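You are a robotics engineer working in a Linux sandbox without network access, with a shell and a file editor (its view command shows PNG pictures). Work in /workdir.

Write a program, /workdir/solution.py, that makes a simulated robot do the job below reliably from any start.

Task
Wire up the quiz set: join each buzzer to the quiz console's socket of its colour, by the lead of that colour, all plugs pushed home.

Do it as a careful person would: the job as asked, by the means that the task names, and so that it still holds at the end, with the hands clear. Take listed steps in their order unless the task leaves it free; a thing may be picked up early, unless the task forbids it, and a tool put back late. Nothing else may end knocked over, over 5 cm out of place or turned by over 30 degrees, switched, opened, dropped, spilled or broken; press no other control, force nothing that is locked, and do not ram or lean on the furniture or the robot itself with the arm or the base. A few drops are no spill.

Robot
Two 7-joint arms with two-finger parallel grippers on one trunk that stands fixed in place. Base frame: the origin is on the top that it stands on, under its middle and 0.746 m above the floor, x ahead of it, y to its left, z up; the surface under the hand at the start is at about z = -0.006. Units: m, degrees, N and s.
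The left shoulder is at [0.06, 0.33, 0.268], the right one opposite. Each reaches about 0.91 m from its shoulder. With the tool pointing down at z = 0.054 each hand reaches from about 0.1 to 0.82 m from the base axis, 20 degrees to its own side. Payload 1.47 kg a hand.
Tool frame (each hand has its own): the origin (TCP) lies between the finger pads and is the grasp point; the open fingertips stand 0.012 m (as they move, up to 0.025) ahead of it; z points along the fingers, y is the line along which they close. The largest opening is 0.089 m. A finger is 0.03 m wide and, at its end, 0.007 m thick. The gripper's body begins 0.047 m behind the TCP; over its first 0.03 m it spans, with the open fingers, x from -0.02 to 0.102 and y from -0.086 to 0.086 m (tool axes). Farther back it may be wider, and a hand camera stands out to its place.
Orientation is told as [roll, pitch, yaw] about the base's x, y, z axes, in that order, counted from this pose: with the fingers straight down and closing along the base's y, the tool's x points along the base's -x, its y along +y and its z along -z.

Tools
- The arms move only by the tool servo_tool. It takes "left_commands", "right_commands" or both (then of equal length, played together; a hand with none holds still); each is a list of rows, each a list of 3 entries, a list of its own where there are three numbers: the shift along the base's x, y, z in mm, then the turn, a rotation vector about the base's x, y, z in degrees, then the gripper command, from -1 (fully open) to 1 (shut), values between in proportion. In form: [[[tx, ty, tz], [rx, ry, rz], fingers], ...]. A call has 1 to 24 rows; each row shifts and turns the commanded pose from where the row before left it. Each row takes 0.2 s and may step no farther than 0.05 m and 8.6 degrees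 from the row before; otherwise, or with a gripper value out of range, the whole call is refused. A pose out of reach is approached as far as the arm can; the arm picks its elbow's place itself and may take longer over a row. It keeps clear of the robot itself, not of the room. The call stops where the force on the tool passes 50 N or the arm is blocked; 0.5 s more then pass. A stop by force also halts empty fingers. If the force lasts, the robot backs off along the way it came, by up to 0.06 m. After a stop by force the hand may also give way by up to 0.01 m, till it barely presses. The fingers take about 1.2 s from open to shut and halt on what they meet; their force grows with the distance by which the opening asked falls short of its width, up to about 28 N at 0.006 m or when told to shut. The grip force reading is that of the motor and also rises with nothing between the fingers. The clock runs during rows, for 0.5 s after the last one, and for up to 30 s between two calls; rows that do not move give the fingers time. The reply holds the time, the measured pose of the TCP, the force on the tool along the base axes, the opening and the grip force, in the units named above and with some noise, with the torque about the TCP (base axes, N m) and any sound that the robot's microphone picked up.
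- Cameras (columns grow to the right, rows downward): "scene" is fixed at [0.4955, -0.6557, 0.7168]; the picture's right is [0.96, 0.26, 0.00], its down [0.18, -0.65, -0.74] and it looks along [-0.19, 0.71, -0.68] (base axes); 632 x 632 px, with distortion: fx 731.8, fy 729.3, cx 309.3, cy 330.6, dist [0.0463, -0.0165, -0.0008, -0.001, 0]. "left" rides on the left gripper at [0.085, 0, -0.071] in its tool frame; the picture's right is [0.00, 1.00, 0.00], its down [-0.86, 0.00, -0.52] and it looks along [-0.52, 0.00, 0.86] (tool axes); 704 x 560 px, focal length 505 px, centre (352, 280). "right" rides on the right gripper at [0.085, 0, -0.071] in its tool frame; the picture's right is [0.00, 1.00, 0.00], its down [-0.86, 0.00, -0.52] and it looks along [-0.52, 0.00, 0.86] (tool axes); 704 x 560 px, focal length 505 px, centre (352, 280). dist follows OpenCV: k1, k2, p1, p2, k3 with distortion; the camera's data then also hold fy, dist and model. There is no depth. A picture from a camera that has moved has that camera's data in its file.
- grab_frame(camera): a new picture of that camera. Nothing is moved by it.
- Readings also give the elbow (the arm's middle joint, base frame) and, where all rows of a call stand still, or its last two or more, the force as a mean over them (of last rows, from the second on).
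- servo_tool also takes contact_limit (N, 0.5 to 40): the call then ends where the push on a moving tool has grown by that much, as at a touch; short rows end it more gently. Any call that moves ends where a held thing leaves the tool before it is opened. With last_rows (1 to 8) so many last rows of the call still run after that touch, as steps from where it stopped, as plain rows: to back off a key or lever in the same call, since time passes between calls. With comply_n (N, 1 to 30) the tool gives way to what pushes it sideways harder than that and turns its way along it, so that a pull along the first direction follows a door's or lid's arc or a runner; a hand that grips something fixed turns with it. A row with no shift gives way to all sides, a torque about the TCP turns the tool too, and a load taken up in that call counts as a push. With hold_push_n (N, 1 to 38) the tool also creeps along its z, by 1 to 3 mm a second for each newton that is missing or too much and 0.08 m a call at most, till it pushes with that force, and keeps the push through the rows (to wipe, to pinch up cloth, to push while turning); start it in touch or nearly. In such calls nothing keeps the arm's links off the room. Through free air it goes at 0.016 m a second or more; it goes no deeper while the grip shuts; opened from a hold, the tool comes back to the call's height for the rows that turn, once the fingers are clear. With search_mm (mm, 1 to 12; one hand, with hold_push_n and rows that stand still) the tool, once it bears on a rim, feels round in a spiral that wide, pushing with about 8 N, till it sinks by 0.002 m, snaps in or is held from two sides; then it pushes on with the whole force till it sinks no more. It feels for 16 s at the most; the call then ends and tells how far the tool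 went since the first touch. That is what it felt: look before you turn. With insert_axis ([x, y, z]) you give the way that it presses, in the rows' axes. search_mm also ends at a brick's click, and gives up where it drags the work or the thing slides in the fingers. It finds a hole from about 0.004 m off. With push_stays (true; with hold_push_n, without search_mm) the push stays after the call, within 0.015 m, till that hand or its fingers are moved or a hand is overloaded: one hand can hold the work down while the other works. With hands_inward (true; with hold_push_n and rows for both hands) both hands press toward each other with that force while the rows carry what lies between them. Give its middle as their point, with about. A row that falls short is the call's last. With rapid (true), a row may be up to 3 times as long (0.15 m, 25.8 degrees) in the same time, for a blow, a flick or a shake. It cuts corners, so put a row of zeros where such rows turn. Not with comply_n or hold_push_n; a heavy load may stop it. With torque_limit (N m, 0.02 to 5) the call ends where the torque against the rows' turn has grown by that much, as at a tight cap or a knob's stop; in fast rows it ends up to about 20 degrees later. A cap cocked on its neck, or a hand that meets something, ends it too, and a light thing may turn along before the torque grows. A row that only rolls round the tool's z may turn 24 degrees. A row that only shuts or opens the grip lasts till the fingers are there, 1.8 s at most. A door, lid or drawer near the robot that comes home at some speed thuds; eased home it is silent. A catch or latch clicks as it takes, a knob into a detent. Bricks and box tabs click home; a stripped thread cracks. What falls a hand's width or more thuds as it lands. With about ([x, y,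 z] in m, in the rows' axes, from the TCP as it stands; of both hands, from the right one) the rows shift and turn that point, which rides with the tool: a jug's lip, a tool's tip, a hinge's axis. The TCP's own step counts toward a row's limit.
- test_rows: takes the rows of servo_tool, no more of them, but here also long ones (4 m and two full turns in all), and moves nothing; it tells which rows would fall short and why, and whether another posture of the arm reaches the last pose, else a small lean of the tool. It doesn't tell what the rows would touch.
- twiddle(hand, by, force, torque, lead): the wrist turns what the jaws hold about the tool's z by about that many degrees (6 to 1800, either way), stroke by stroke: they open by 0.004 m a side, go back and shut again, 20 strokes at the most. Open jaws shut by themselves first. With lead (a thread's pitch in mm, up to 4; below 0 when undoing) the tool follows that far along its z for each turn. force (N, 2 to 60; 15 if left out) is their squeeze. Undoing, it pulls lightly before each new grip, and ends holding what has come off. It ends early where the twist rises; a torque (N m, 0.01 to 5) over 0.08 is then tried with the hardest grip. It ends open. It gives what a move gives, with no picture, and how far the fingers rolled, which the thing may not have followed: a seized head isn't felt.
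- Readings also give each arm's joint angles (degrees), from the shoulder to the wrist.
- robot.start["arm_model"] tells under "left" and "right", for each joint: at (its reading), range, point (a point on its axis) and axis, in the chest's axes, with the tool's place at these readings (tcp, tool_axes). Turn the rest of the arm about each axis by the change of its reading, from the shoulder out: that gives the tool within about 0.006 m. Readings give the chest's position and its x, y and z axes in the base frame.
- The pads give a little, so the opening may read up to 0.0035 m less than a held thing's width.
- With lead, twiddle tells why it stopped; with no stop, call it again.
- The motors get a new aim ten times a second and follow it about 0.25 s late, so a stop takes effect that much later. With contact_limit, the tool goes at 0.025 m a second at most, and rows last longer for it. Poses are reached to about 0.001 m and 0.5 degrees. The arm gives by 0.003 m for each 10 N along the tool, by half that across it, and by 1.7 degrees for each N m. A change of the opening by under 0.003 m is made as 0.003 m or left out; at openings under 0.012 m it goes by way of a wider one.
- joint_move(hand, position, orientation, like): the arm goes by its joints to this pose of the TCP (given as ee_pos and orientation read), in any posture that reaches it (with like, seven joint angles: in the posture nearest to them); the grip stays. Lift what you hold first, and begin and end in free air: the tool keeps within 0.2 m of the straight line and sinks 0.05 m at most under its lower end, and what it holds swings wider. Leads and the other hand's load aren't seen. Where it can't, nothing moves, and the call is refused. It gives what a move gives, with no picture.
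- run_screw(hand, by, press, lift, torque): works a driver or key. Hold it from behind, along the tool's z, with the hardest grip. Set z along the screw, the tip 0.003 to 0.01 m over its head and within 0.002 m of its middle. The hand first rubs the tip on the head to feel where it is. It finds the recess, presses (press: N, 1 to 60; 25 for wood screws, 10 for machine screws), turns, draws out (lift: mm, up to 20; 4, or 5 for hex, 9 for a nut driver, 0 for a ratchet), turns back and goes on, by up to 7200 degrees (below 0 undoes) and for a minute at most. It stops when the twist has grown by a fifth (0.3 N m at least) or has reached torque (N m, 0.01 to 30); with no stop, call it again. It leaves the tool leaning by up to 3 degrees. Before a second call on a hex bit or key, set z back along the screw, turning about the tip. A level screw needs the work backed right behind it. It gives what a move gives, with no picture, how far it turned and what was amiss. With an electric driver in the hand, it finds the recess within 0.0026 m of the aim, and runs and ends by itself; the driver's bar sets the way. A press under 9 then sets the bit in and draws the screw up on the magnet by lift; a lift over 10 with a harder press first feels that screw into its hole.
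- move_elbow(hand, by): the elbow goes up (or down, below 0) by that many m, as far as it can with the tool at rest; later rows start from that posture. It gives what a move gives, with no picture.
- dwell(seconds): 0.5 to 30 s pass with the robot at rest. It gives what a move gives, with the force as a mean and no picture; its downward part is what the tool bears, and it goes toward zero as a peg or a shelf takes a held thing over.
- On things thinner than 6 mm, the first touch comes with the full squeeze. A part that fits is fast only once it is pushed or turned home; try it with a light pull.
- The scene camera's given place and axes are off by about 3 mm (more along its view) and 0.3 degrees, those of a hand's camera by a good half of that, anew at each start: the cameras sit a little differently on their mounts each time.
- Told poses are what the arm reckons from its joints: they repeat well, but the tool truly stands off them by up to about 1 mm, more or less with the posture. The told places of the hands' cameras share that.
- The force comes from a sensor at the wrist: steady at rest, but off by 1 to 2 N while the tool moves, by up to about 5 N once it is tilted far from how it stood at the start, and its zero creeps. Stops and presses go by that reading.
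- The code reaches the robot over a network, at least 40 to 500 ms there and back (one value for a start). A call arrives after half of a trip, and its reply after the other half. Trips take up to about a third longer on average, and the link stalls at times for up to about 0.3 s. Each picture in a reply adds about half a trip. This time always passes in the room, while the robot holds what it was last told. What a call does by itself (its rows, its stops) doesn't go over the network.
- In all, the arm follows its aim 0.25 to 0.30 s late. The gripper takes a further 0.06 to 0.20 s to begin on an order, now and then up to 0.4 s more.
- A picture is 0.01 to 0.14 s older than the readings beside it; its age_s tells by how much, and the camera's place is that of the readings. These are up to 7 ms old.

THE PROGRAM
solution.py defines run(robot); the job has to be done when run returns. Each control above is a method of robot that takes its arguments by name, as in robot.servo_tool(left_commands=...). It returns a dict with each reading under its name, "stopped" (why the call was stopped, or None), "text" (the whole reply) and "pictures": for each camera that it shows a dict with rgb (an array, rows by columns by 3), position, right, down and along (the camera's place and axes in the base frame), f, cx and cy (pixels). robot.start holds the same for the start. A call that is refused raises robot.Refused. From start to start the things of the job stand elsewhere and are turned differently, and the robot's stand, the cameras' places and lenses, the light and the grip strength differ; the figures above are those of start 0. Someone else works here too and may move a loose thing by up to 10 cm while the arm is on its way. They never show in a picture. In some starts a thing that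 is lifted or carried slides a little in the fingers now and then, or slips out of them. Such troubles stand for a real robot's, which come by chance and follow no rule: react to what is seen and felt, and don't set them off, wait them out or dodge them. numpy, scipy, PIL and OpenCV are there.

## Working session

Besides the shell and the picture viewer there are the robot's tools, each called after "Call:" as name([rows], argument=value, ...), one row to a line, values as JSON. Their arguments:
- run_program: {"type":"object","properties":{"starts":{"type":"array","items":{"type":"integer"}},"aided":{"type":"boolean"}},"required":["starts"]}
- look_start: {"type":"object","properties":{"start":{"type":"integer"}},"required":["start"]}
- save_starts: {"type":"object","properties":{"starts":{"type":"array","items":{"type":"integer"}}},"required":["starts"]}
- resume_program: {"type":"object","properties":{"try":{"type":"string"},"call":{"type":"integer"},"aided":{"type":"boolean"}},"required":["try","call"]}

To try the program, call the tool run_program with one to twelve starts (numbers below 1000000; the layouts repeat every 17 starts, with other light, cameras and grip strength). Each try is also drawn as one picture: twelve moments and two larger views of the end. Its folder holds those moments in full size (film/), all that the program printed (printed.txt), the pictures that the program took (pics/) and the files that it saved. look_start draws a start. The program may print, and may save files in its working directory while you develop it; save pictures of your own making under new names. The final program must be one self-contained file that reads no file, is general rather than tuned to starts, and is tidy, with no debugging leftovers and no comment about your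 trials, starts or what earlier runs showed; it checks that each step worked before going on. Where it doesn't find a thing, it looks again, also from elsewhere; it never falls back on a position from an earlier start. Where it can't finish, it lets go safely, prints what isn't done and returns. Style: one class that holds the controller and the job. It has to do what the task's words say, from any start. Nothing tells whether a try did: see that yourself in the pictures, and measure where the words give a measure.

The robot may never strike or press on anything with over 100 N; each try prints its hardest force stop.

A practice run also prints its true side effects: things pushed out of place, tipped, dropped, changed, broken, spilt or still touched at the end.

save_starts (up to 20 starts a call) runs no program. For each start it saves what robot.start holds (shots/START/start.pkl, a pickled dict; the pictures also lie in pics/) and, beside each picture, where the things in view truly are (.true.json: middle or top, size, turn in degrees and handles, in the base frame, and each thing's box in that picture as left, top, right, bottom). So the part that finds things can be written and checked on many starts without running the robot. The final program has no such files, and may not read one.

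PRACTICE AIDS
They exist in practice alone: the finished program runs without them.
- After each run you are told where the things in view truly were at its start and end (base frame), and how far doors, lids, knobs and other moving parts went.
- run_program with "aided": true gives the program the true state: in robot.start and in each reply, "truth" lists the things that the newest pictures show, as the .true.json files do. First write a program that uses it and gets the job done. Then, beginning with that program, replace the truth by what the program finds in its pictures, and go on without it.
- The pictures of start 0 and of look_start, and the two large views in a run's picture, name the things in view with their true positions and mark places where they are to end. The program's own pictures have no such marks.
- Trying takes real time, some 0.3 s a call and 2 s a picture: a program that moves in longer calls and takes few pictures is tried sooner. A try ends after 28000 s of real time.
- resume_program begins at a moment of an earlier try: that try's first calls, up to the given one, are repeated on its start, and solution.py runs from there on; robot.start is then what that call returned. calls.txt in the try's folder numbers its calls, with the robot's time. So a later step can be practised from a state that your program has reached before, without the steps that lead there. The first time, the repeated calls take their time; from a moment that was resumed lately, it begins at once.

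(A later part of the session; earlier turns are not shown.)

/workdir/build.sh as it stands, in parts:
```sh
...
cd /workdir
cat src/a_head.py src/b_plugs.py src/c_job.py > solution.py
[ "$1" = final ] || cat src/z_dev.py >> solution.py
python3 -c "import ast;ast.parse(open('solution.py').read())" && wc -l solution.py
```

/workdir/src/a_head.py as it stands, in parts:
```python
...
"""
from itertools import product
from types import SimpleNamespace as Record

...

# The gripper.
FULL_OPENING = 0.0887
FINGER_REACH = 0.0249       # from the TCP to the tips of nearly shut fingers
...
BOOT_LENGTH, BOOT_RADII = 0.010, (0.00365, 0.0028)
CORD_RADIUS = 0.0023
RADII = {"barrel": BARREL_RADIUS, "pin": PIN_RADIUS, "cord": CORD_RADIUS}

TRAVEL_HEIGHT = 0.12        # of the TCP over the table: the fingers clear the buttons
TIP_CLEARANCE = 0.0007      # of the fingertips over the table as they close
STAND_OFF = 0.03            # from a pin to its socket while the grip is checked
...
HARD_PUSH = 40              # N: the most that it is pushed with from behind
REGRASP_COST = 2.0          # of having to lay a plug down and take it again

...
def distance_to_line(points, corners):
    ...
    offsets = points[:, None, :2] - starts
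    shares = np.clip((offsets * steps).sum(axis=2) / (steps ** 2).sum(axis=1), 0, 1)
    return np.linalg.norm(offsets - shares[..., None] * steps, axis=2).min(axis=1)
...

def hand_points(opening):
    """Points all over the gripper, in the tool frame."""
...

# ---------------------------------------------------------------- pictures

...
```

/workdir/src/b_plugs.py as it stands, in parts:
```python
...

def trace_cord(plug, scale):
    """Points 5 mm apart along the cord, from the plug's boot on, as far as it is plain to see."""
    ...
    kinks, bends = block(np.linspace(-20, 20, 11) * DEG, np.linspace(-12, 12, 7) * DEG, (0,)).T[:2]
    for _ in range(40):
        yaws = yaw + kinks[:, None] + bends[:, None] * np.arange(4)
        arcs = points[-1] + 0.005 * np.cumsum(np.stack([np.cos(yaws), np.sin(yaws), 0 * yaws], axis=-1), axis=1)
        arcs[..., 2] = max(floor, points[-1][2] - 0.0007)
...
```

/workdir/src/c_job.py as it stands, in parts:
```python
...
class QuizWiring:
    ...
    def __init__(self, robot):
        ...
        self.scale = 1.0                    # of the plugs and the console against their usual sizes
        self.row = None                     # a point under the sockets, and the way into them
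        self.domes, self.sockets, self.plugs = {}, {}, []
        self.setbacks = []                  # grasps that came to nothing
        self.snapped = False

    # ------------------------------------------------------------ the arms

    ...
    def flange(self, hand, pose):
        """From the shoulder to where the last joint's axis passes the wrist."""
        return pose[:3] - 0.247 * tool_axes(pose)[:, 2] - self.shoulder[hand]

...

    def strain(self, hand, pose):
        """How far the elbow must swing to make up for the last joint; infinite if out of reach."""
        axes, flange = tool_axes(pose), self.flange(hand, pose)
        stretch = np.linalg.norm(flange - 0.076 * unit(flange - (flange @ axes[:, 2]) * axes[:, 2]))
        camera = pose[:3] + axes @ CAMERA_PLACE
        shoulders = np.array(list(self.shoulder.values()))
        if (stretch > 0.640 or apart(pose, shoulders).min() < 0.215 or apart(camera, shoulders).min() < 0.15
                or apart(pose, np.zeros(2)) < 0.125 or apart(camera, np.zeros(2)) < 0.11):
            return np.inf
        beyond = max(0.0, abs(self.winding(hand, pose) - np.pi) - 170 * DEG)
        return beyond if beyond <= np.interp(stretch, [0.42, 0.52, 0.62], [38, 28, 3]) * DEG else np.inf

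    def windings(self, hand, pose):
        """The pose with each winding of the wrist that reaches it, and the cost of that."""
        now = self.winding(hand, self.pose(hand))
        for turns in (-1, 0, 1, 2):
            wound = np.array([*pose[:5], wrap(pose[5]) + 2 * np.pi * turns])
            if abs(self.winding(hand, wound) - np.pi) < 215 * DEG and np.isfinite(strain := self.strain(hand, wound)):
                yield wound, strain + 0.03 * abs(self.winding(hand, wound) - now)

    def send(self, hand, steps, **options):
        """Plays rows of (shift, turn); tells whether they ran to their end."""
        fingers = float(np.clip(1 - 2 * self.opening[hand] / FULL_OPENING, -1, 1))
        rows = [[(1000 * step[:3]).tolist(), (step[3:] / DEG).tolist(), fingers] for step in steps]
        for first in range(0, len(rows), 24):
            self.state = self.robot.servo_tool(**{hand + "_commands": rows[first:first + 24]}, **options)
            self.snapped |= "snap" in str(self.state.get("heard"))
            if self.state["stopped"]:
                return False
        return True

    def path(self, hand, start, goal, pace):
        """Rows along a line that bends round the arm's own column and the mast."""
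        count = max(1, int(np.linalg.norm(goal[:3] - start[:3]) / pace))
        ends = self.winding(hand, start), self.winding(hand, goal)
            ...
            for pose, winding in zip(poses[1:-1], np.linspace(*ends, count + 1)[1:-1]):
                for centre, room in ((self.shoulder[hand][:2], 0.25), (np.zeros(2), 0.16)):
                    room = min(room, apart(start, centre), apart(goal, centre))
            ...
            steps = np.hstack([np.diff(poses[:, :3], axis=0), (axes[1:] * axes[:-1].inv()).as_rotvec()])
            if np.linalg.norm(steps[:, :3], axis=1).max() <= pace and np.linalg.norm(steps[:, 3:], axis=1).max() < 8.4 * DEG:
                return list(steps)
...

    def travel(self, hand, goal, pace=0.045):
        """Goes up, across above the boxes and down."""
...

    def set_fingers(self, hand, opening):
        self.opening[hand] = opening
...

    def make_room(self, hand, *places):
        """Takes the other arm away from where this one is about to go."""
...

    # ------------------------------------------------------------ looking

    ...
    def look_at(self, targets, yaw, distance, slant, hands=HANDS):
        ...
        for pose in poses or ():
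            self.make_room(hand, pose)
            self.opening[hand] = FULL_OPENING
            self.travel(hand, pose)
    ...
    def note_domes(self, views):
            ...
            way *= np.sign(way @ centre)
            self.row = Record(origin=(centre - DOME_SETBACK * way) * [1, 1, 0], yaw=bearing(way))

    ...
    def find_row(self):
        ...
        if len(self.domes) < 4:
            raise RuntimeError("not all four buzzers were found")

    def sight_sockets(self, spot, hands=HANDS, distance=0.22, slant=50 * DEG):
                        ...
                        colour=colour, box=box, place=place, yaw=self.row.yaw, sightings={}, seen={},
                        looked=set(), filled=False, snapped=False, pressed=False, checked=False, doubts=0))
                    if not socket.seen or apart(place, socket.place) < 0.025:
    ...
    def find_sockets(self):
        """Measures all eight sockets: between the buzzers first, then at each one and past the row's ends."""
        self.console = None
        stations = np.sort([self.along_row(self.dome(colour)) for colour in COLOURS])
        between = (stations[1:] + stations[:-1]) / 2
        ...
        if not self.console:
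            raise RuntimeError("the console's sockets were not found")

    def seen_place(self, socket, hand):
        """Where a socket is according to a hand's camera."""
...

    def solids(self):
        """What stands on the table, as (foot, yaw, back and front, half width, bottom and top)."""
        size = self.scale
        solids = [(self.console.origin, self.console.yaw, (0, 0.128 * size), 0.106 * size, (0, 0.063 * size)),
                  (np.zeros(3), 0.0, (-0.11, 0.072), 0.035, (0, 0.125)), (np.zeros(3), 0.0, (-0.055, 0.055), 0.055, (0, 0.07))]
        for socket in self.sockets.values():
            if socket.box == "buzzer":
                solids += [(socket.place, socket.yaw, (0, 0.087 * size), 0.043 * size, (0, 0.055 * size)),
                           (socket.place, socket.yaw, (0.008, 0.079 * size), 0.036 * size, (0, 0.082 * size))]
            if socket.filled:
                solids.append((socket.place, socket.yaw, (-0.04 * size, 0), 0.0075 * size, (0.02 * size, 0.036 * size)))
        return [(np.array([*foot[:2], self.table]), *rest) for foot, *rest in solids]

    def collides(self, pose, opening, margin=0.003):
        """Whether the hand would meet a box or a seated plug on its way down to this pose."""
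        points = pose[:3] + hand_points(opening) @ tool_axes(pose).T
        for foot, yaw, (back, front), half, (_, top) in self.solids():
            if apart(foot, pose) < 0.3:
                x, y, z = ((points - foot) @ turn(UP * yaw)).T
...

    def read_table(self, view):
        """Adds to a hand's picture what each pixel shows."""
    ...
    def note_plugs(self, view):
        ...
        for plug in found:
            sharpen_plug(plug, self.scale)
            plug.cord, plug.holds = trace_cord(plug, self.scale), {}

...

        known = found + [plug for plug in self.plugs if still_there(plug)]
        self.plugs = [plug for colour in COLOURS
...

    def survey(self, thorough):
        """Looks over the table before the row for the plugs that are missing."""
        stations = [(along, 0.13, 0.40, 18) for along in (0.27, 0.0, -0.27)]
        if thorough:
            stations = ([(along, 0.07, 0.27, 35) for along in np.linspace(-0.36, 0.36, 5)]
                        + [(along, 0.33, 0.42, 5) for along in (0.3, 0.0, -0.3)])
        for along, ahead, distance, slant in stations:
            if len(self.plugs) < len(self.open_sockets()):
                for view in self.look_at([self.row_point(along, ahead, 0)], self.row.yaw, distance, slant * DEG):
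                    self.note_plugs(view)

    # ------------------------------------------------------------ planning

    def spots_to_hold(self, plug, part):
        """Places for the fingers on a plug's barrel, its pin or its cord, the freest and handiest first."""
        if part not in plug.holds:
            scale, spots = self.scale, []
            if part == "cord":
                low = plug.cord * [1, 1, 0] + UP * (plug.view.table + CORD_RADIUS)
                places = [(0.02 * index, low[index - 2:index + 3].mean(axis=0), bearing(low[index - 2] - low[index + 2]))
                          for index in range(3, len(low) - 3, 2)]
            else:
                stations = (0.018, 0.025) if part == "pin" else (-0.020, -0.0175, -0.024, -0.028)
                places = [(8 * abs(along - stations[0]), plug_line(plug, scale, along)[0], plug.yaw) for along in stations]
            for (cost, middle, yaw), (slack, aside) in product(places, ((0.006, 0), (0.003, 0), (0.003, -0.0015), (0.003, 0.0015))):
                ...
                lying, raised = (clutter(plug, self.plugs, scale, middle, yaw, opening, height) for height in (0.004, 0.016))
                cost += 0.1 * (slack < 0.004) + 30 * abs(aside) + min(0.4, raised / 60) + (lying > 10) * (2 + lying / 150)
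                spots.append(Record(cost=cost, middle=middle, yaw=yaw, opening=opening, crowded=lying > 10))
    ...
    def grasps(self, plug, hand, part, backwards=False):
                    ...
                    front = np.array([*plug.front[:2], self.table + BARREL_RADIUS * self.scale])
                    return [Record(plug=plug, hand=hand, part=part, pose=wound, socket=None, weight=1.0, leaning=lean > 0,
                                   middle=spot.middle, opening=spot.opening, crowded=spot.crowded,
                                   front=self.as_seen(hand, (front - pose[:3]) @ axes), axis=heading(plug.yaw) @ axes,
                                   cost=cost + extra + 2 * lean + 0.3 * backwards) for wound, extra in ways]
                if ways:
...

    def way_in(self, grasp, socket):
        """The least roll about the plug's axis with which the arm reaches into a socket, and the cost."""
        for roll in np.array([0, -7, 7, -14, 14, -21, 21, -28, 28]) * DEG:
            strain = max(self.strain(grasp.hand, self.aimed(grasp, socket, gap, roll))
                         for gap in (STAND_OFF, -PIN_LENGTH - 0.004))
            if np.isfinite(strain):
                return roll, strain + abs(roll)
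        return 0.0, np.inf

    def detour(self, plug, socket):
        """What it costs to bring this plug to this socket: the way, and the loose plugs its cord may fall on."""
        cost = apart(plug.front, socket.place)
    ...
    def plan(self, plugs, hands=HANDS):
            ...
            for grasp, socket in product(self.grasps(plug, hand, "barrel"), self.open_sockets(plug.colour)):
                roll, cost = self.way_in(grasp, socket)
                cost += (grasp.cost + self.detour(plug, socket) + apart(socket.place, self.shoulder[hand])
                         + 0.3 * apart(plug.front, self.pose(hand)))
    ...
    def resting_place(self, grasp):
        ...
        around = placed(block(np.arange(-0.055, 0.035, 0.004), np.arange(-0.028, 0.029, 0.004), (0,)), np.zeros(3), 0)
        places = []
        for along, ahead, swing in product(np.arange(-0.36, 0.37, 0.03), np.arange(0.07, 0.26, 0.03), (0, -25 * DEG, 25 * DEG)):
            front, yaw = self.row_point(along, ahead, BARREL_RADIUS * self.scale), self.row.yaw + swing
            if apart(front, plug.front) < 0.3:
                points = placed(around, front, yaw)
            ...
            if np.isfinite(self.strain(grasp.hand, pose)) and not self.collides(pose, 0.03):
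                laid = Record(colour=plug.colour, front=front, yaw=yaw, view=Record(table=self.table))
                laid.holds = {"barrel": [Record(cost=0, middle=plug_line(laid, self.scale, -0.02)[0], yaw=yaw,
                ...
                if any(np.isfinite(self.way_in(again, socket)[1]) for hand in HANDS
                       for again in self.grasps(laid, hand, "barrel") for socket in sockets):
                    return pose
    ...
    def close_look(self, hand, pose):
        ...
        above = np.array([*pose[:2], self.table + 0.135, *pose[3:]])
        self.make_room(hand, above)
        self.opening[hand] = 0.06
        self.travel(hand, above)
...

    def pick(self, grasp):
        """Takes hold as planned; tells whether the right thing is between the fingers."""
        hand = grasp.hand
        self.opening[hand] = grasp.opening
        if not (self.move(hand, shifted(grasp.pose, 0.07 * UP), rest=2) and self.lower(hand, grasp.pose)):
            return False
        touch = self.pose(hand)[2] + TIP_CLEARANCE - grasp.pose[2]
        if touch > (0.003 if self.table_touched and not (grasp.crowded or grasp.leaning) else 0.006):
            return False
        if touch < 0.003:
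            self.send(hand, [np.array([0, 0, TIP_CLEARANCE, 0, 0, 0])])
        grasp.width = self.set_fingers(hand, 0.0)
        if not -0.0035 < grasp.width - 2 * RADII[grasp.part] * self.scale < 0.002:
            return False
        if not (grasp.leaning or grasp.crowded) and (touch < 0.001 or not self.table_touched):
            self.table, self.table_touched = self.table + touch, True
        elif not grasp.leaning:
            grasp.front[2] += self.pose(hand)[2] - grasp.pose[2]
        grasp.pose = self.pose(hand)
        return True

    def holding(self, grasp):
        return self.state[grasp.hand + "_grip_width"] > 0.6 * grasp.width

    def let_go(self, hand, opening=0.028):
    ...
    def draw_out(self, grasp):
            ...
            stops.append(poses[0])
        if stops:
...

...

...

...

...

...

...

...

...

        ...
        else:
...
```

```bash
cd /workdir && cp -r src src_012 && python3 - <<'E'
p='src/c_job.py'; s=open(p).read()
def rep(a,b,new):
    global s
    i=s.index(a); j=s.index(b,i)
    s=s[:i]+new+s[j:]
def sub(a,b,n=1):
    global s
    assert s.count(a)>=1,a
    assert n==0 or s.count(a)==n,(a,s.count(a))
    s=s.replace(a,b)

sub('''        self.row = None                     # a point under the sockets, and the way into them
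''','''        self.row = None                     # a point under the sockets, the way into them, and the room round them
        self.console = None
        self.parking = {}                   # where each hand waits while the other one works
''')
sub('''        self.snapped = False

    # ------------------------------------------------------------ the arms''','''        self.tries_left = 70
        self.snapped = False                # whether the latest push was heard to snap home

    # ------------------------------------------------------------ the arms''')

rep('    def strain(','    def windings(','''    def strain(self, hand, pose):
        """How far the elbow must swing to make up for the last joint; infinite where the arm can't go."""
        pointing, flange = tool_axes(pose)[:, 2], self.flange(hand, pose)
        wrist = flange - WRIST_OFFSET * unit(flange - (flange @ pointing) * pointing)
        stretch, twist = np.linalg.norm(wrist), self.winding(hand, pose) - np.pi
        swing = max(0.0, abs(twist) - 170 * DEG)
        if stretch > 0.640 or swing > np.interp(stretch, [0.42, 0.52, 0.62], [38, 28, 3]) * DEG:
            return np.inf
        lifted = wrist + UP * max(0.0, self.table + TRAVEL_HEIGHT - pose[2])
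        elbow = placed((elbow_ahead(lifted), -0.4 * np.sign(twist) * np.sin(swing), 0), self.shoulder[hand], bearing(flange))
        return swing if self.has_room(hand, pose, elbow) else np.inf

    def has_room(self, hand, pose, elbow):
        """Whether an arm stays over the work and clear of its column, the mast and the waiting arm."""
        axes, other = tool_axes(pose), other_hand(hand)
        camera = pose[:3] + axes @ CAMERA_PLACE
        arm = np.array([self.shoulder[hand], elbow, pose[:3] - HAND_LENGTH * axes[:, 2], pose[:3]])
        if ((arm[1:] @ self.row.outward.T + [[0], [0.02], [0.02]] > self.row.bounds).any()
                or apart(pose, arm[0]) < 0.215 or apart(camera, arm[0]) < 0.15
                or distance_to_line(np.zeros((1, 2)), arm)[0] < 0.1):
            return False
        if apart(pose, (0, 0)) < 0.22 and any(meets(solid, hand_points(0.026, pose), 0.004) for solid in MAST):
            return False
        if other not in self.parking:
            return True
        waiting = np.array([self.shoulder[other], self.parking[other]])
        return ((distance_to_line(np.vstack([arm[1:], camera]), waiting) > (0.2, 0.17, 0.17, 0.13)).all()
                and distance_to_line(waiting[1:], arm)[0] > 0.2)

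''')
sub("return pose[:3] - 0.247 * tool_axes(pose)[:, 2] - self.shoulder[hand]","return pose[:3] - HAND_LENGTH * tool_axes(pose)[:, 2] - self.shoulder[hand]")
sub("count = max(1, int(np.linalg.norm(goal[:3] - start[:3]) / pace))","count = int(max(1, np.linalg.norm(goal[:3] - start[:3]) / pace, abs(goal[5] - start[5]) / ROW_TURN))")
sub("((self.shoulder[hand][:2], 0.25), (np.zeros(2), 0.16))","((self.shoulder[hand][:2], 0.38), (np.zeros(2), 0.18))")
sub(".max() < 8.4 * DEG:",".max() < ROW_TURN:")

rep('    def travel(','    def set_fingers(','''    def cross_over(self, hand, goal, **options):
        """Goes up, across above the boxes and down; tells whether it got there."""
        start, height = self.pose(hand), self.table + TRAVEL_HEIGHT
        stops = [shifted(end, UP * (height - end[2])) for end in (start, goal) if height - end[2] > 0.006]
        if self.move(hand, *stops, goal, rest=1, **options):
            return True
        free = not self.state["stopped"] and np.linalg.norm(self.force(hand)) < 12
        return free and np.linalg.norm((self.pose(hand) - goal)[:3]) < 0.02 and self.move(hand, goal, pace=0.01, rest=1)

    def travel(self, hand, goal, **options):
        self.park(other_hand(hand))
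        return self.cross_over(hand, goal, **options)

''')
rep('    def make_room(','    # ------------------------------------------------------------ looking','''    def parked(self, hand, spot):
        winding = np.clip(self.winding(hand, self.pose(hand)), 40 * DEG, 320 * DEG)
        return np.array([*spot[:2], self.table + PARKING_HEIGHT, 0, 0, winding + bearing(spot - self.shoulder[hand])])

    def park(self, hand):
        """Takes an arm out of the other one's way."""
        if hand in self.parking and apart(self.pose(hand), self.parking[hand]) > 0.015:
            self.cross_over(hand, self.parked(hand, self.parking[hand]))
            self.tuck_elbow(hand)

    def set_row(self, origin, yaw):
        """Notes the row of boxes, how far behind and beside it the arms may go, and where they wait."""
        outward, domes = heading(yaw + np.array([0, 90, -90]) * DEG), np.array([self.dome(colour) for colour in self.domes])
        bounds = np.array([origin @ outward[0], *(domes @ outward[1:].T).max(axis=0)]) + ELBOW_ROOM
        bounds = np.max([bounds, *(outward @ shoulder + 0.01 for shoulder in self.shoulder.values())], axis=0)
        self.row, self.parking = Record(origin=origin * [1, 1, 0], yaw=yaw, outward=outward, bounds=bounds), {}
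        for hand, side in zip(HANDS, (1, -1)):
            for spot in self.shoulder[hand] + 0.42 * heading(side * np.arange(25, -30, -1) * DEG):
                if self.strain(hand, self.parked(hand, spot)) == 0:
                    self.parking[hand] = spot
                    break

''')
sub("            self.make_room(hand, pose)\n            self.opening[hand] = FULL_OPENING","            self.opening[hand] = FULL_OPENING")
sub("            self.row = Record(origin=(centre - DOME_SETBACK * way) * [1, 1, 0], yaw=bearing(way))","            self.set_row(centre - DOME_SETBACK * way, bearing(way))")
sub("looked=set(), filled=False, snapped=False, pressed=False, checked=False, doubts=0))","looked=set(), missed=[], filled=False, snapped=False, pressed=False, checked=False, doubts=0, pulls=0))")
sub("        self.console = None\n        stations","        stations")
sub('''            raise RuntimeError("the console's sockets were not found")
''','''            raise RuntimeError("the console's sockets were not found")
        self.set_row(self.console.origin, self.console.yaw)
''')
rep('    def solids(','    def read_table(','''    def solids(self):
        """The boxes, the seated plugs and the mast's foot."""
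        size, console = self.scale, self.console
        solids = [Solid(console.origin, console.yaw, (0, 0.128 * size), 0.106 * size, (0, 0.063 * size))]
        for socket in self.sockets.values():
            if socket.box == "buzzer":
                solids += [Solid(socket.place, socket.yaw, (0, 0.087 * size), 0.043 * size, (0, 0.055 * size)),
                           Solid(socket.place, socket.yaw, (0.008, 0.079 * size), 0.036 * size, (0, 0.082 * size))]
            if socket.filled:
                solids.append(Solid(socket.place, socket.yaw, (-0.04 * size, 0), 0.0075 * size, (0.02 * size, 0.036 * size)))
        return [solid._replace(foot=np.array([*solid.foot[:2], self.table])) for solid in solids] + MAST[:2]

    def collides(self, pose, opening):
        """Whether the hand would meet any of these on its way down to a pose."""
        points = hand_points(opening, pose)
        return any(meets(solid, points, 0.003) for solid in self.solids() if apart(solid.foot, pose) < 0.3)

''')
sub("            sharpen_plug(plug, self.scale)\n","")
sub("        known = found + [plug for plug in self.plugs if still_there(plug)]","        known = sorted(found + [plug for plug in self.plugs if still_there(plug)], key=lambda plug: -min(plug.sureness, 1.4))")
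rep('    def survey(','    # ------------------------------------------------------------ planning','''    def survey(self, thorough):
        """Looks over the table before the row for the plugs that are missing."""
        stations = [(along, 0.13, 0.40, 18) for along in (0.27, 0.0, -0.27)]
        if thorough:
            stations = ([(along, 0.07, 0.27, 35) for along in np.linspace(-0.36, 0.36, 5)]
                        + [(along, 0.33, 0.42, 5) for along in (0.3, 0.0, -0.3)])
        for along, ahead, distance, slant in stations:
            if len(self.plugs) < len(self.open_sockets()):
                for view in self.look_at([self.row_point(along, ahead, 0)], self.row.yaw, distance, slant * DEG):
                    self.note_plugs(view)

    def follow_cords(self):
        """Follows the cords of half-plugged leads; a plug that can't be made out is at the end of its cord."""
        for socket in self.sockets.values():
            if socket.filled and self.open_sockets(socket.colour):
                for view in self.look_at([self.row_point(self.along_row(socket.place), 0.1, 0)], self.row.yaw, 0.42, 15 * DEG):
                    seated = Record(colour=socket.colour, front=socket.place, yaw=socket.yaw, view=self.read_table(view))
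                    cord = trace_cord(seated, self.scale, CORD_LENGTH)[::-1]
                    if len(cord) > 20:
                        yaw = bearing(cord[0] - cord[4])
                        self.plugs.append(Record(colour=socket.colour, front=cord[0] + 0.038 * heading(yaw), yaw=yaw, view=view,
                                                 cord=cord[:-10], holds={"barrel": [], "pin": []}, sureness=0))

''')
# grasps: shallow holds are for moving only
sub("socket=None, weight=1.0, leaning=lean > 0,","socket=None, weight=1.0, lean=lean,")
sub("cost=cost + extra + 2 * lean + 0.3 * backwards) for wound, extra in ways]","cost=cost + extra + 2 * lean + 0.3 * backwards + max(0.0, 1.6 - plug.sureness))\n                            for wound, extra in ways]")
sub("min(0.4, raised / 60)","min(0.7, raised / 60)")
rep('    def way_in(','    def detour(','''    def way_in(self, grasp, socket):
        """The least roll about the plug's axis with which the arm reaches into a socket, and the cost."""
        rolls = [(abs(roll) + 0.6 * socket.missed.count((grasp.hand, roll)), roll) for roll in np.arange(-35, 36, 7) * DEG]
        for cost, roll in sorted(rolls):
            strain = max(self.strain(grasp.hand, self.aimed(grasp, socket, gap, roll))
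                         for gap in (STAND_OFF, -PIN_LENGTH - 0.004))
            if np.isfinite(strain):
                return roll, strain + cost
        return 0.0, np.inf

''')
sub('''                roll, cost = self.way_in(grasp, socket)
                cost +=''','''                roll, cost = self.way_in(grasp, socket) if grasp.lean < 8 * DEG else (0.0, np.inf)
                cost +=''')
sub('''        places = []
        for along, ahead, swing in product(''','''        anchors = [socket.place for socket in self.sockets.values() if socket.filled and socket.colour == plug.colour]
        places = []
        for along, ahead, swing in product(''')
sub("            if apart(front, plug.front) < 0.3:","            if apart(front, plug.front) < 0.3 and all(apart(front, anchor) < 0.72 * CORD_LENGTH for anchor in anchors):")
sub("laid = Record(colour=plug.colour, front=front, yaw=yaw, view=Record(table=self.table))","laid = Record(colour=plug.colour, front=front, yaw=yaw, view=Record(table=self.table), sureness=2)")
sub('''for again in self.grasps(laid, hand, "barrel") for socket in sockets):''','''for again in self.grasps(laid, hand, "barrel") if not again.lean for socket in sockets):''')
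sub("        self.make_room(hand, above)\n","")
rep('    def pick(','    def holding(','''    def pick(self, grasp):
        """Takes hold as planned; tells whether the right thing is between the fingers."""
        hand = grasp.hand
        self.opening[hand] = grasp.opening
        if not (self.move(hand, shifted(grasp.pose, 0.07 * UP), rest=2) and self.lower(hand, grasp.pose)):
            return False
        touch = self.pose(hand)[2] + TIP_CLEARANCE - grasp.pose[2]
        if touch > 0.0065:
            return False
        if touch < 0.003:
            self.send(hand, [np.array([0, 0, TIP_CLEARANCE, 0, 0, 0])])
        grasp.width = self.set_fingers(hand, 0.0)
        if not -0.0035 < grasp.width - 2 * RADII[grasp.part] * self.scale < 0.002:
            return False
        if not (grasp.lean or grasp.crowded) and (touch < 0.001 or not self.table_touched):
            self.table, self.table_touched = self.table + touch, True
        elif self.table_touched:
            grasp.front[2] += self.pose(hand)[2] - grasp.pose[2]
            if touch > 0.0035:
                grasp.socket = None         # too shallow a hold to push with
        grasp.pose = self.pose(hand)
        return True

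''')
sub('''        if stops:
            self.move(hand, *stops, pace=0.008)
''','''        if stops and not self.move(hand, *stops, pace=0.008, contact_limit=CORD_PULL) and self.holding(grasp):
            self.move(hand, stops[0], pace=0.008)
''')
rep('    def lay_down(','    def check_grip(','''    def lay_down(self, grasp):
        """Puts what is held where it is easier to take, or else where it was."""
        hand = grasp.hand
        for goal, care in ((self.resting_place(grasp), {"contact_limit": CORD_PULL}), (grasp.pose, {})):
            if self.holding(grasp) and self.travel(hand, shifted(goal, 0.03 * UP), pace=0.02, **care):
                self.lower(hand, goal)
                break
        self.let_go(hand, grasp.opening)

''')
sub('''            force = self.force(hand) - unloaded
        self.send(''','''            if "short by" in self.state["text"] or np.linalg.norm(self.pose(hand)[:3] - start - told) > 0.04:
                break
            force = self.force(hand) - unloaded
        self.send(''')
rep('    def plug_in(','    def straddle(','''    def approach(self, grasp):
        """Brings the held plug before its socket, with another roll if need be; tells whether it is there."""
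        for _ in range(3):
            grasp.roll, cost = self.way_in(grasp, grasp.socket)
            if np.isinf(cost) or not self.holding(grasp):
                return False
            if self.travel(grasp.hand, self.aimed(grasp, grasp.socket, STAND_OFF, grasp.roll), pace=0.025):
                return self.holding(grasp)
            if self.holding(grasp):
                grasp.socket.missed.append((grasp.hand, grasp.roll))
        return False

    def plug_in(self, grasp):
        """Carries a held plug to its socket and pushes it home; tells whether it is in."""
        hand, socket = grasp.hand, grasp.socket
        ready, sheds, pushes = self.approach(grasp), 0, 0
        self.snapped = False
        while ready and pushes < 2:
            fit, hooked = self.check_grip(grasp)
            if not fit:
                break
            if hooked and sheds < 2:
                sheds += 1
                ready = self.shed(grasp) and self.approach(grasp)
            elif self.push_in(grasp) or not self.holding(grasp):
                return self.leave_plug(grasp)
            else:
                pushes += 1
                self.move(hand, self.aimed(grasp, socket, STAND_OFF, grasp.roll), pace=0.01, rest=1)
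                ready = self.holding(grasp)
        if not self.holding(grasp):
            return self.leave_plug(grasp)
        self.lay_down(grasp)
        return False

    def leave_plug(self, grasp):
        """Lets go; tells whether the plug has stayed in a socket, which is looked at unless it snapped."""
        hand, snapped = grasp.hand, self.snapped
        sockets = [socket for socket in self.open_sockets(grasp.plug.colour) if apart(socket.place, self.pose(hand)) < 0.065]
        self.let_go(hand)
        for socket in sockets:
            socket.filled, socket.snapped, socket.pressed = True, snapped, False
            if not snapped:
                self.make_sure(socket, self.read_table(self.picture(hand)))
        return any(socket.filled for socket in sockets)

''')
rep('    def straddle(','    def make_sure(','''    def straddle(self, socket, gap, behind):
        """Brings open fingers round the plug in a socket, that far behind its front; gives the grasp if it can."""
        options, before = [], np.array([*(socket.place - 0.05 * heading(socket.yaw)), 0, 0, wrap(socket.yaw)])
        for hand, turns in product(HANDS, (-1, 0, 1)):
            option = Record(hand=hand, pose=before + [0, 0, 0, 0, 0, 2 * np.pi * turns], socket=socket, part="barrel", opening=0.028,
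                            front=self.as_seen(hand, [-behind, 0, FINGER_REACH - 0.0065]), axis=held_axes(0.0))
            option.roll, option.cost = self.way_in(option, socket)
            option.cost += (0.3 * (hand not in socket.seen) + apart(socket.place, self.pose(hand))
                            + 0.05 * abs(option.pose[5] - self.pose(hand)[5]))
            options.append(option)
        grasp = min(options, key=lambda option: option.cost)
        if np.isinf(grasp.cost):
            return None
        pose = self.aimed(grasp, socket, gap - PIN_LENGTH * self.scale, grasp.roll)
        self.opening[grasp.hand] = grasp.opening
        if self.travel(grasp.hand, pose, pace=0.03) and self.settle(grasp.hand, pose):
            return grasp
        socket.missed.append((grasp.hand, grasp.roll))
        self.let_go(grasp.hand)
        return None

    def push_from_behind(self, socket, gap):
        """Presses a plug home by the back of its barrel, with the fingers loosely round its boot."""
        if grasp := self.straddle(socket, gap, BARREL_LENGTH * self.scale + 0.019):
            self.set_fingers(grasp.hand, 0.0087 * self.scale)
            self.snapped = False
            self.press(grasp.hand, heading(socket.yaw), HARD_PUSH, gap + 0.01, self.force(grasp.hand))
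            socket.snapped, socket.pressed = socket.snapped or self.snapped, True
            self.let_go(grasp.hand)

    def plug_in_afresh(self, socket, gap, view):
        """Pulls out a plug that is barely in or won't go home, frees its pin and pushes it in again."""
        socket.pulls += 1
        if grasp := self.straddle(socket, gap, 0.023):
            hand, way = grasp.hand, heading(socket.yaw)
            grasp.width = self.set_fingers(hand, 0.0)
            socket.filled = grasp.width > BARREL_RADIUS
            if socket.filled:
                self.press(hand, -way, HARD_PUSH, PIN_LENGTH * self.scale + 0.005 - gap, self.force(hand))
            if not (socket.filled and self.holding(grasp)) or (socket.place - self.pose(hand)[:3]) @ way < 0.05:
                self.let_go(hand)
                return
            socket.filled = False
            drop = UP * (BARREL_RADIUS - SOCKET_HEIGHT) * self.scale
            grasp.plug = Record(colour=socket.colour, front=socket.place - 0.1 * way + drop, yaw=socket.yaw, view=view)
            grasp.plug.cord = plug_line(grasp.plug, self.scale, -0.04, -0.1)
            grasp.pose = shifted(self.aimed(grasp, socket, 0.1 - PIN_LENGTH * self.scale, grasp.roll), drop)
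            self.move(hand, self.aimed(grasp, socket, STAND_OFF, grasp.roll), pace=0.01)
            if socket.pressed:
                self.shed(grasp)
            self.plug_in(grasp)

''')
sub("        elif not socket.pressed or gap > 0.012:\n","        elif (gap < 0.016 and not socket.pressed) or socket.pulls > 2:\n")
rep('    def inspect(','    def step(','''    def inspect(self, slant):
        """Looks at all the plugs that are taken to be in; tells whether each one was home."""
        sockets = sorted((socket for socket in self.sockets.values() if socket.filled), key=lambda each: self.along_row(each.place))
        for _, group in groupby(sockets, key=lambda socket: socket.box == "console" or socket.colour):
            group = list(group)
            for view in self.look_at([np.mean([socket.place for socket in group], axis=0)], self.row.yaw, 0.22, slant):
                self.read_table(view)
                for socket in group:
                    self.make_sure(socket, view)
        return all(socket.checked for socket in sockets)

''')
sub("        self.make_room(hand, fresh.pose, *([fresh.socket.place] if fresh.socket else []))\n","")
sub('''            if fresh.part != "barrel" or self.overlaid(fresh.plug):''','''            if fresh.part != "barrel" or fresh.crowded or self.overlaid(fresh.plug):''')
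rep('    def wire_up(','def run(robot)','''    def plug_in_loose_plugs(self):
        """Goes on till all sockets are filled or no more can be done."""
        blind = 0
        while self.open_sockets() and self.tries_left and blind < 4:
            self.tries_left -= 1
            grasp = self.plan(self.plugs)
            if len(self.plugs) < len(self.open_sockets()) and not (grasp and grasp.cost < REGRASP_COST):
                self.survey(thorough=blind == 1)
                if blind > 1 and not self.plugs:
                    self.follow_cords()
                grasp = self.plan(self.plugs)
            if grasp:
                blind = 0
                self.step(grasp)
            else:
                blind, self.plugs = blind + 1, []

    def withdraw(self):
        """Sets down whatever a hand still holds and takes both hands clear of the work."""
        for hand in HANDS:
            if self.opening[hand] < 0.02:
                pose = self.pose(hand)
                self.move(hand, np.array([*pose[:2], self.table + FINGER_REACH, *pose[3:]]), pace=0.004, contact_limit=3)
                self.let_go(hand)
            self.park(hand)

    def run(self):
        try:
            self.find_row()
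            self.find_sockets()
            for slant in np.array([30, 15, 42] * 2) * DEG:
                try:
                    self.plug_in_loose_plugs()
                    if self.inspect(slant):
                        break
                except self.robot.Refused as refusal:
                    print("A move was refused:", refusal)
                    self.withdraw()
        except NotFound as missing:
            print("Not found:", missing)
        self.withdraw()
        undone = [f"{colour} lead at the {box}" for colour, box in product(COLOURS, ("buzzer", "console"))
                  if not getattr(self.sockets.get((colour, box)), "checked", False)]
        print("Not seen to be home: " + ", ".join(undone) if undone else "All eight plugs are home.")


''')
sub('raise RuntimeError("not all four buzzers were found")','raise NotFound("one of the four buzzers")')
sub('''raise RuntimeError("the console's sockets were not found")''','''raise NotFound("the console's sockets")''')
sub('''        near = [plug for plug in self.close_look(hand, grasp.pose)
                if plug.colour == colour and apart(plug.front, grasp.plug.front) < 0.012]
''','''        seen = [plug for plug in self.close_look(hand, grasp.pose) if plug.colour == colour]
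        near = [plug for plug in seen if apart(plug.front, grasp.plug.front) < 0.012]
        if grasp.part == "cord" and not seen:
            near = [grasp.plug]
''')
s=s.replace("NotFound","LookupError")
open(p,'w').write(s)

p='src/a_head.py'; s=open(p).read()
sub("from itertools import product\n","from collections import namedtuple\nfrom itertools import groupby, product\n")
sub('''# The gripper.
''','''# A block that stands on the table: its length runs along the yaw from the foot, its heights up from there.
Solid = namedtuple("Solid", "foot yaw length half_width heights")

# The robot.
MAST = [Solid(np.zeros(3), 0.0, (-0.11, 0.072), 0.035, (0, 0.122)), Solid(np.zeros(3), 0.0, (-0.055, 0.055), 0.055, (0, 0.07)),
        Solid(np.zeros(3), 0.0, (-0.035, 0.035), 0.035, (0, 1.0))]
UPPER_ARM, FOREARM, WRIST_OFFSET, HAND_LENGTH = 0.2977, 0.3512, 0.076, 0.247
ROW_TURN = 8.4 * DEG        # the most that one row of a move turns
''')
sub("CORD_RADIUS = 0.0023\n","CORD_LENGTH, CORD_RADIUS = 0.47, 0.0023\n")
sub("TIP_CLEARANCE = ","PARKING_HEIGHT = 0.24\nELBOW_ROOM = 0.21           # how far behind the sockets or past the last buzzer an elbow may go\nTIP_CLEARANCE = ")
sub("REGRASP_COST = ","CORD_PULL = 9               # N: the most that a cord is dragged with\nREGRASP_COST = ")
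sub("/ (steps ** 2).sum(axis=1), 0, 1)","/ ((steps ** 2).sum(axis=1) + 1e-12), 0, 1)")
rep('def hand_points(','# ---------------------------------------------------------------- pictures','''def hand_points(opening, pose):
    """Points all over the gripper at a pose."""
    shares = np.array([(1 - share, share) for share in np.linspace(0, 1, 5)])
    weights = np.einsum("ai,bj,ck->abcijk", shares, shares, shares).reshape(-1, 8)
    return pose[:3] + (weights @ hand_blocks(opening)).reshape(-1, 3) @ tool_axes(pose).T


def meets(solid, points, margin):
    """Whether any of the points lies in or under a solid."""
    x, y, z = ((points - solid.foot) @ turn(UP * solid.yaw)).T
    return ((x > solid.length[0] - margin) & (x < solid.length[1] + margin)
            & (abs(y) < solid.half_width + margin) & (z < solid.heights[1] + margin)).any()


def elbow_ahead(wrist):
    """How far an upright elbow stands ahead of its shoulder, with the wrist at this place from there."""
    length = np.linalg.norm(wrist)
    cosine = (UPPER_ARM ** 2 + length ** 2 - FOREARM ** 2) / (2 * UPPER_ARM * length)
    return UPPER_ARM * np.cos(np.arcsin(wrist[2] / length) + np.arccos(np.clip(cosine, -1, 1)))


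def other_hand(hand):
    return HANDS[1 - HANDS.index(hand)]


''')
open(p,'w').write(s)

p='src/b_plugs.py'; s=open(p).read()
sub("def trace_cord(plug, scale):","def trace_cord(plug, scale, length=0.2):")
sub("    for _ in range(40):\n","    for _ in range(round(length / 0.005)):\n")
sub("np.cumsum(np.stack([np.cos(yaws), np.sin(yaws), 0 * yaws], axis=-1), axis=1)","np.cumsum(heading(yaws), axis=1)")
open(p,'w').write(s)

p='src/z_dev.py'; s=open(p).read()
sub("row domes sockets console n","row domes sockets console n parking tries_left")
sub('''"row yaw %.1f" % (self.row.yaw / DEG))''','''"row yaw %.1f" % (self.row.yaw / DEG), {h: _mm(p[:2]).round().tolist() for h, p in self.parking.items()})''')
sub('''    def lay_down(self, g):''','''    def follow_cords(self):
        super().follow_cords()
        self.log("  FOLLOW", [(p.colour, _mm(p.front), len(p.cord)) for p in self.plugs])

    def lay_down(self, g):''')
open(p,'w').write(s)
E
grep -n "make_room\|leaning\|LookupError" src/c_job.py; sed -i 's/SHED|/SHED|FOLLOW|/; s/|BAD|/|/' rep.sh; ./build.sh dev
```

```text
252:            raise LookupError("one of the four buzzers")
310:            raise LookupError("the console's sockets")
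868:        except LookupError as missing:
1636 solution.py
```

```bash
cd /workdir && sed -i 's/raise LookupError("one of the four buzzers")/raise RuntimeError("not all four buzzers were found")/; s/raise LookupError("the console.s sockets")/raise RuntimeError("the console'"'"'s sockets were not found")/; s/except LookupError as missing:/except (RuntimeError, self.robot.Refused) as trouble:/; s/print("Not found:", missing)/print("Stopped early:", trouble)/' src/c_job.py && cat > t_reach.py <<'E'
from off import *
import json,time,sys
class R: pass
for st in map(int,sys.argv[1:]):
    r=R(); r.start=pickle.load(open(f'shots/{st}/start.pkl','rb'))
    j=S.QuizWiring(r)
    j.note_domes(S.make_view(r.start['pictures'][c]) for c in ('right','left','scene'))
    if len(j.domes)<4: print(st,'domes',list(j.domes), {h:(p[:2]*1000).round().tolist() for h,p in j.parking.items()}); continue
    j.console=S.Record(origin=j.row.origin,yaw=j.row.yaw)
    out=[]
    for c,b,al in (('red','buzzer',.335),('yellow','buzzer',.2),('yellow','console',.0706),('red','console',.0235),('blue','console',-.0235),('green','console',-.0706),('green','buzzer',-.2),('blue','buzzer',-.335)):
        j.sockets[c,b]=S.Record(colour=c,box=b,place=j.row_point(al,0,0.028),yaw=j.row.yaw,seen={},missed=[],filled=False)
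    for s in j.sockets.values():
        o=s.colour[0]+s.box[0]+':'
        for h in S.HANDS:
            for t in (-1,0,1):
                g=S.Record(hand=h,pose=np.array([0,0,0,0,0,S.wrap(s.yaw)+2*np.pi*t]),front=np.array([-0.02,0,0.0186]),axis=S.held_axes(0.0))
                roll,cost=j.way_in(g,s)
                if np.isfinite(cost): o+=f"{h[0].upper()}{round(roll/S.DEG) or ''}"+(f"s{(cost-abs(roll))/S.DEG:.0f}" if cost>abs(roll)+0.01 else '')
        out.append(o)
    looks=[]
    for al in (0.2675,0,-0.2675):
        sp=j.row_point(al,0,0.028); a=0.045*S.heading(j.row.yaw+np.pi/2)
        looks.append('/'.join('%.1f'%j.viewpoints(h,[sp-a,sp+a],j.row.yaw,0.22,50*S.DEG)[0] for h in S.HANDS))
    print(st,'yaw %.0f'%(j.row.yaw/S.DEG),(j.row.origin[:2]*1000).round(),[(p[:2]*1000).round().tolist() for h,p in j.parking.items()],*out,'|',*looks)
E
python3 t_reach.py $(seq 0 16)
```

```text
0 yaw -3 [494.  98.] [[441.0, 507.0], [469.0, -424.0]] rb:Ls29L yb:Ls8Ls12R14 yc:LLs31R rc:LL-7s33R bc:LL-14s35R gc:LL-28s33R gb:LR21s34R bb:Rs28R | 0.3/inf 0.2/0.1 0.4/0.2
1 yaw -85 [451. -99.] [[441.0, 507.0], [478.0, -286.0]] rb:L35R21 yb:LR yc:LR rc:LR bc:L28s38LR gc:L21s36LR gb:Ls31LR-14 bb:L-14s22L-14 | 0.5/0.6 0.2/0.1 0.4/0.3
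2 yaw 5 [467. -43.] [[452.0, 481.0], [441.0, -507.0]] rb:LLs23 yb:LL-14s35R yc:LR rc:LR28s33R bc:LR14s35R gc:LR7s33R gb:LRs19Rs3 bb:RRs23 | 0.2/0.3 0.1/0.1 1.0/0.4
3 yaw -3 [430.  -1.] [[441.0, 507.0], [441.0, -507.0]] rb:Ls14Ls7 yb:LLs30R yc:LL-21s36R rc:LL-35s34R bc:LR gc:LR35s34R gb:LRs38R bb:Rs12Rs8 | 0.4/0.4 0.0/0.1 0.6/0.4
4 yaw -5 [ 472. -150.] [[477.0, 374.0], [440.0, -507.0]] rb:LLs26 yb:LL-21s32R yc:LR35s33R rc:LR21s34R bc:LR7s37R gc:LRs34R gb:Rs13Rs8 bb:RRs31 | 0.1/0.2 0.2/0.4 inf/0.3
5 yaw -6 [455.  72.] [[440.0, 508.0], [461.0, -453.0]] rb:Ls29L yb:Ls8Ls13R7 yc:LLs33R rc:LL-7s35R bc:LL-14s37R gc:LL-28s35R gb:LR21s38R bb:Rs31R | 0.4/inf 0.1/0.0 0.3/0.3
6 domes ['red', 'yellow', 'green'] {'left': [441.0, 507.0], 'right': [475.0, -396.0]}
7 yaw -2 [488.  80.] [[441.0, 507.0], [466.0, -439.0]] rb:Ls26L yb:Ls6Ls15R7 yc:LLs34R rc:LL-7s36R bc:LL-21s34R gc:LL-35s33R gb:LR14s36R bb:Rs26R | 0.4/inf 0.1/0.0 0.3/0.2
8 yaw 7 [470.  30.] [[441.0, 508.0], [444.0, -501.0]] rb:Ls9Ls12 yb:LLs36R yc:LL-28s37R rc:LR bc:LR28s34R gc:LR14s35R gb:LRs27R bb:L-35Rs7Rs14 | 0.3/0.5 0.0/0.1 0.5/0.3
9 yaw -2 [441. -98.] [[471.0, 417.0], [441.0, -508.0]] rb:LLs24 yb:LL-14s35R yc:LR rc:LR28s36R bc:LR21s33R gc:LR7s36R gb:Rs19Rs3 bb:RRs27 | 0.2/0.2 0.1/0.2 inf/0.5
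10 yaw -1 [465.   2.] [[441.0, 507.0], [441.0, -508.0]] rb:Ls12Ls8 yb:LLs30R yc:LL-21s35R rc:LL-35s33R bc:LR gc:LR28s34R gb:LRs33R bb:Rs11Rs9 | 0.3/0.4 0.0/0.1 0.5/0.4
11 yaw 1 [470.  36.] [[441.0, 508.0], [450.0, -487.0]] rb:Ls16Ls5 yb:LLs27R yc:LL-14s37R rc:LL-28s35R bc:LR gc:LR28s36R gb:LRs35R bb:Rs14Rs7 | 0.3/0.6 0.0/0.0 0.4/0.3
12 yaw -1 [485. -22.] [[441.0, 507.0], [441.0, -507.0]] rb:Ls8Ls12R28 yb:LLs33R yc:LL-28s33R rc:LR bc:LR35s32R gc:LR21s33R gb:LRs28R bb:Rs7Rs14 | 0.3/0.3 0.1/0.1 0.6/0.3
13 yaw 5 [465.  20.] [[441.0, 508.0], [441.0, -507.0]] rb:Ls9Ls11 yb:LLs35R yc:LL-28s36R rc:LR bc:LR35s32R gc:LR21s33R gb:LRs28R bb:Rs7Rs13 | 0.3/0.5 0.0/0.1 0.5/0.3
14 yaw -7 [466.  59.] [[441.0, 507.0], [457.0, -467.0]] rb:Ls27L yb:Ls7Ls14R7 yc:LLs33R rc:LL-7s35R bc:LL-21s33R gc:LL-28s35R gb:LR21s36R bb:Rs29R | 0.4/inf 0.1/0.0 0.3/0.3
15 yaw 6 [471. -22.] [[444.0, 501.0], [441.0, -507.0]] rb:Ls1Ls21 yb:LL-14s33R yc:LR rc:LR28s34R bc:LR14s36R gc:LR7s34R gb:LRs20Rs1 bb:Rs1Rs21 | 0.2/0.3 0.1/0.1 0.7/0.4
16 yaw 2 [457.  20.] [[441.0, 508.0], [444.0, -501.0]] rb:Ls12Ls8 yb:LLs32R yc:LL-21s37R rc:LL-35s35R bc:LR gc:LR21s37R gb:LRs33R bb:Rs10Rs10 | 0.3/0.5 0.0/0.1 0.5/0.4
```

```bash
cd /workdir && ./build.sh dev && python3 -m pyflakes solution.py 2>/dev/null | head
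```

```text
1636 solution.py
```

Call:
run_program(starts=[1,6,4], aided=true)

```text
start 1: the program ran to its end; ended at 26 s after 18 calls; force stops 0; side effects: none; picture: runs/013_start1/film.png
truly, at the start (base frame, m): yellow lead middle [0.727, 0.207, -0.004]; yellow plug middle [0.667, 0.12, 0.001], turned -174.0 degrees; yellow plug middle [0.758, 0.04, 0.001], turned -172.0 degrees; red lead middle [0.429, 0.122, -0.003]; red plug middle [0.445, -0.011, 0.001], turned -158.0 degrees; red plug middle [0.51, 0.018, 0.001], turned -156.0 degrees; blue lead middle [0.295, 0.11, -0.003]; blue plug middle [0.382, 0.018, 0.001], turned -155.0 degrees; blue plug middle [0.328, -0.019, 0.001], turned -150.0 degrees; green lead middle [0.187, 0.157, -0.002]; green plug middle [0.18, 0.043, 0.001], turned 141.0 degrees; green plug middle [0.136, 0.031, 0.001], turned 178.0 degrees
truly, at the end (base frame, m): yellow lead middle [0.727, 0.207, -0.004]; yellow plug middle [0.667, 0.12, 0.001], turned -174.0 degrees; yellow plug middle [0.758, 0.04, 0.001], turned -172.0 degrees; red lead middle [0.429, 0.122, -0.003]; red plug middle [0.445, -0.011, 0.001], turned -158.0 degrees; red plug middle [0.51, 0.018, 0.001], turned -156.0 degrees; blue lead middle [0.295, 0.11, -0.003]; blue plug middle [0.382, 0.018, 0.001], turned -155.0 degrees; blue plug middle [0.328, -0.019, 0.001], turned -150.0 degrees; green lead middle [0.187, 0.157, -0.002]; green plug middle [0.18, 0.043, 0.001], turned 141.0 degrees; green plug middle [0.136, 0.031, 0.001], turned 178.0 degrees
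CRASH ^^^^^^^^^^^^^^^^^^^^^^^^^^^^^^^^^^^^^^^^^^^^^^^
  File "solution.py", line 1485, in dump
    pickle.dump(dict(picture=pic, truth=self.truth, state=state, table=self.table, seen_table=dict(self.seen_table),
    ~~~~~~~~~~~^^^^^^^^^^^^^^^^^^^^^^^^^^^^^^^^^^^^^^^^^^^^^^^^^^^^^^^^^^^^^^^^^^^^^^^^^^^^^^^^^^^^^^^^^^^^^^^^^^^^^
                     scale=self.scale, **more), open(f"{kind}_{self.n:03d}.pkl", "wb"))
                     ^^^^^^^^^^^^^^^^^^^^^^^^^^^^^^^^^^^^^^^^^^^^^^^^^^^^^^^^^^^^^^^^^^
_pickle.PicklingError: Can't pickle <class '<run_path>.Solid'>: import of module '<run_path>' failed

start 6: the program ran to its end; ended at 34 s after 21 calls; force stops 0; side effects: none; picture: runs/013_start6/film.png
truly, at the start (base frame, m): yellow lead middle [0.777, -0.037, -0.003]; yellow plug middle [0.806, -0.194, 0.002], turned -140.0 degrees; yellow plug middle [0.858, -0.11, 0.002], turned -160.0 degrees; red lead middle [0.636, 0.01, -0.002]; red plug middle [0.591, -0.115, 0.002], turned 175.0 degrees; red plug middle [0.661, -0.122, 0.002], turned 176.0 degrees; blue lead middle [0.496, 0.025, -0.001]; blue plug middle [0.517, -0.062, 0.002], turned 153.0 degrees; blue plug middle [0.462, -0.13, 0.002], turned 174.0 degrees; green lead middle [0.206, 0.124, -0.003]; green plug middle [0.235, -0.027, 0.002], turned -175.0 degrees; green plug middle [0.134, 0.015, 0.002], turned 161.0 degrees
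truly, at the end (base frame, m): yellow lead middle [0.777, -0.037, -0.003]; yellow plug middle [0.806, -0.194, 0.002], turned -140.0 degrees; yellow plug middle [0.858, -0.11, 0.002], turned -160.0 degrees; red lead middle [0.636, 0.01, -0.002]; red plug middle [0.591, -0.115, 0.002], turned 175.0 degrees; red plug middle [0.661, -0.122, 0.002], turned 176.0 degrees; blue lead middle [0.496, 0.025, -0.001]; blue plug middle [0.517, -0.062, 0.002], turned 153.0 degrees; blue plug middle [0.462, -0.13, 0.002], turned 174.0 degrees; green lead middle [0.206, 0.124, -0.003]; green plug middle [0.235, -0.027, 0.002], turned -175.0 degrees; green plug middle [0.134, 0.015, 0.002], turned 161.0 degrees
CRASH ^^^^^^^^^^^^^^^^^^^^^^^^^^^^^^^^^^^^^^^^^^^^^^^
  File "solution.py", line 1485, in dump
    pickle.dump(dict(picture=pic, truth=self.truth, state=state, table=self.table, seen_table=dict(self.seen_table),
    ~~~~~~~~~~~^^^^^^^^^^^^^^^^^^^^^^^^^^^^^^^^^^^^^^^^^^^^^^^^^^^^^^^^^^^^^^^^^^^^^^^^^^^^^^^^^^^^^^^^^^^^^^^^^^^^^
                     scale=self.scale, **more), open(f"{kind}_{self.n:03d}.pkl", "wb"))
                     ^^^^^^^^^^^^^^^^^^^^^^^^^^^^^^^^^^^^^^^^^^^^^^^^^^^^^^^^^^^^^^^^^^
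_pickle.PicklingError: Can't pickle <class '<run_path>.Solid'>: import of module '<run_path>' failed

start 4: the program ran to its end; ended at 20 s after 17 calls; force stops 0; side effects: none; picture: runs/013_start4/film.png
truly, at the start (base frame, m): yellow lead middle [0.162, 0.154, -0.007]; yellow plug middle [0.289, 0.119, -0.002], turned -94.0 degrees; yellow plug middle [0.28, 0.194, -0.002], turned -94.0 degrees; red lead middle [0.334, -0.012, -0.007]; red plug middle [0.444, -0.083, -0.002], turned -111.0 degrees; red plug middle [0.469, -0.018, -0.002], turned -110.0 degrees; blue lead middle [0.236, -0.295, -0.007]; blue plug middle [0.343, -0.277, -0.002], turned -99.0 degrees; blue plug middle [0.373, -0.304, -0.002], turned -83.0 degrees; green lead middle [0.267, -0.533, -0.007]; green plug middle [0.396, -0.423, -0.002], turned -65.0 degrees; green plug middle [0.364, -0.528, -0.002], turned -42.0 degrees
truly, at the end (base frame, m): yellow lead middle [0.162, 0.154, -0.007]; yellow plug middle [0.289, 0.119, -0.002], turned -94.0 degrees; yellow plug middle [0.28, 0.194, -0.002], turned -94.0 degrees; red lead middle [0.334, -0.012, -0.007]; red plug middle [0.444, -0.083, -0.002], turned -111.0 degrees; red plug middle [0.469, -0.018, -0.002], turned -110.0 degrees; blue lead middle [0.236, -0.295, -0.007]; blue plug middle [0.343, -0.277, -0.002], turned -99.0 degrees; blue plug middle [0.373, -0.304, -0.002], turned -83.0 degrees; green lead middle [0.267, -0.533, -0.007]; green plug middle [0.396, -0.423, -0.002], turned -65.0 degrees; green plug middle [0.364, -0.528, -0.002], turned -42.0 degrees
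CRASH ^^^^^^^^^^^^^^^^^^^^^^^^^^^^^^^^^^^^^^^^^^^^^^^
  File "solution.py", line 1485, in dump
    pickle.dump(dict(picture=pic, truth=self.truth, state=state, table=self.table, seen_table=dict(self.seen_table),
    ~~~~~~~~~~~^^^^^^^^^^^^^^^^^^^^^^^^^^^^^^^^^^^^^^^^^^^^^^^^^^^^^^^^^^^^^^^^^^^^^^^^^^^^^^^^^^^^^^^^^^^^^^^^^^^^^
                     scale=self.scale, **more), open(f"{kind}_{self.n:03d}.pkl", "wb"))
                     ^^^^^^^^^^^^^^^^^^^^^^^^^^^^^^^^^^^^^^^^^^^^^^^^^^^^^^^^^^^^^^^^^^
_pickle.PicklingError: Can't pickle <class '<run_path>.Solid'>: import of module '<run_path>' failed
```

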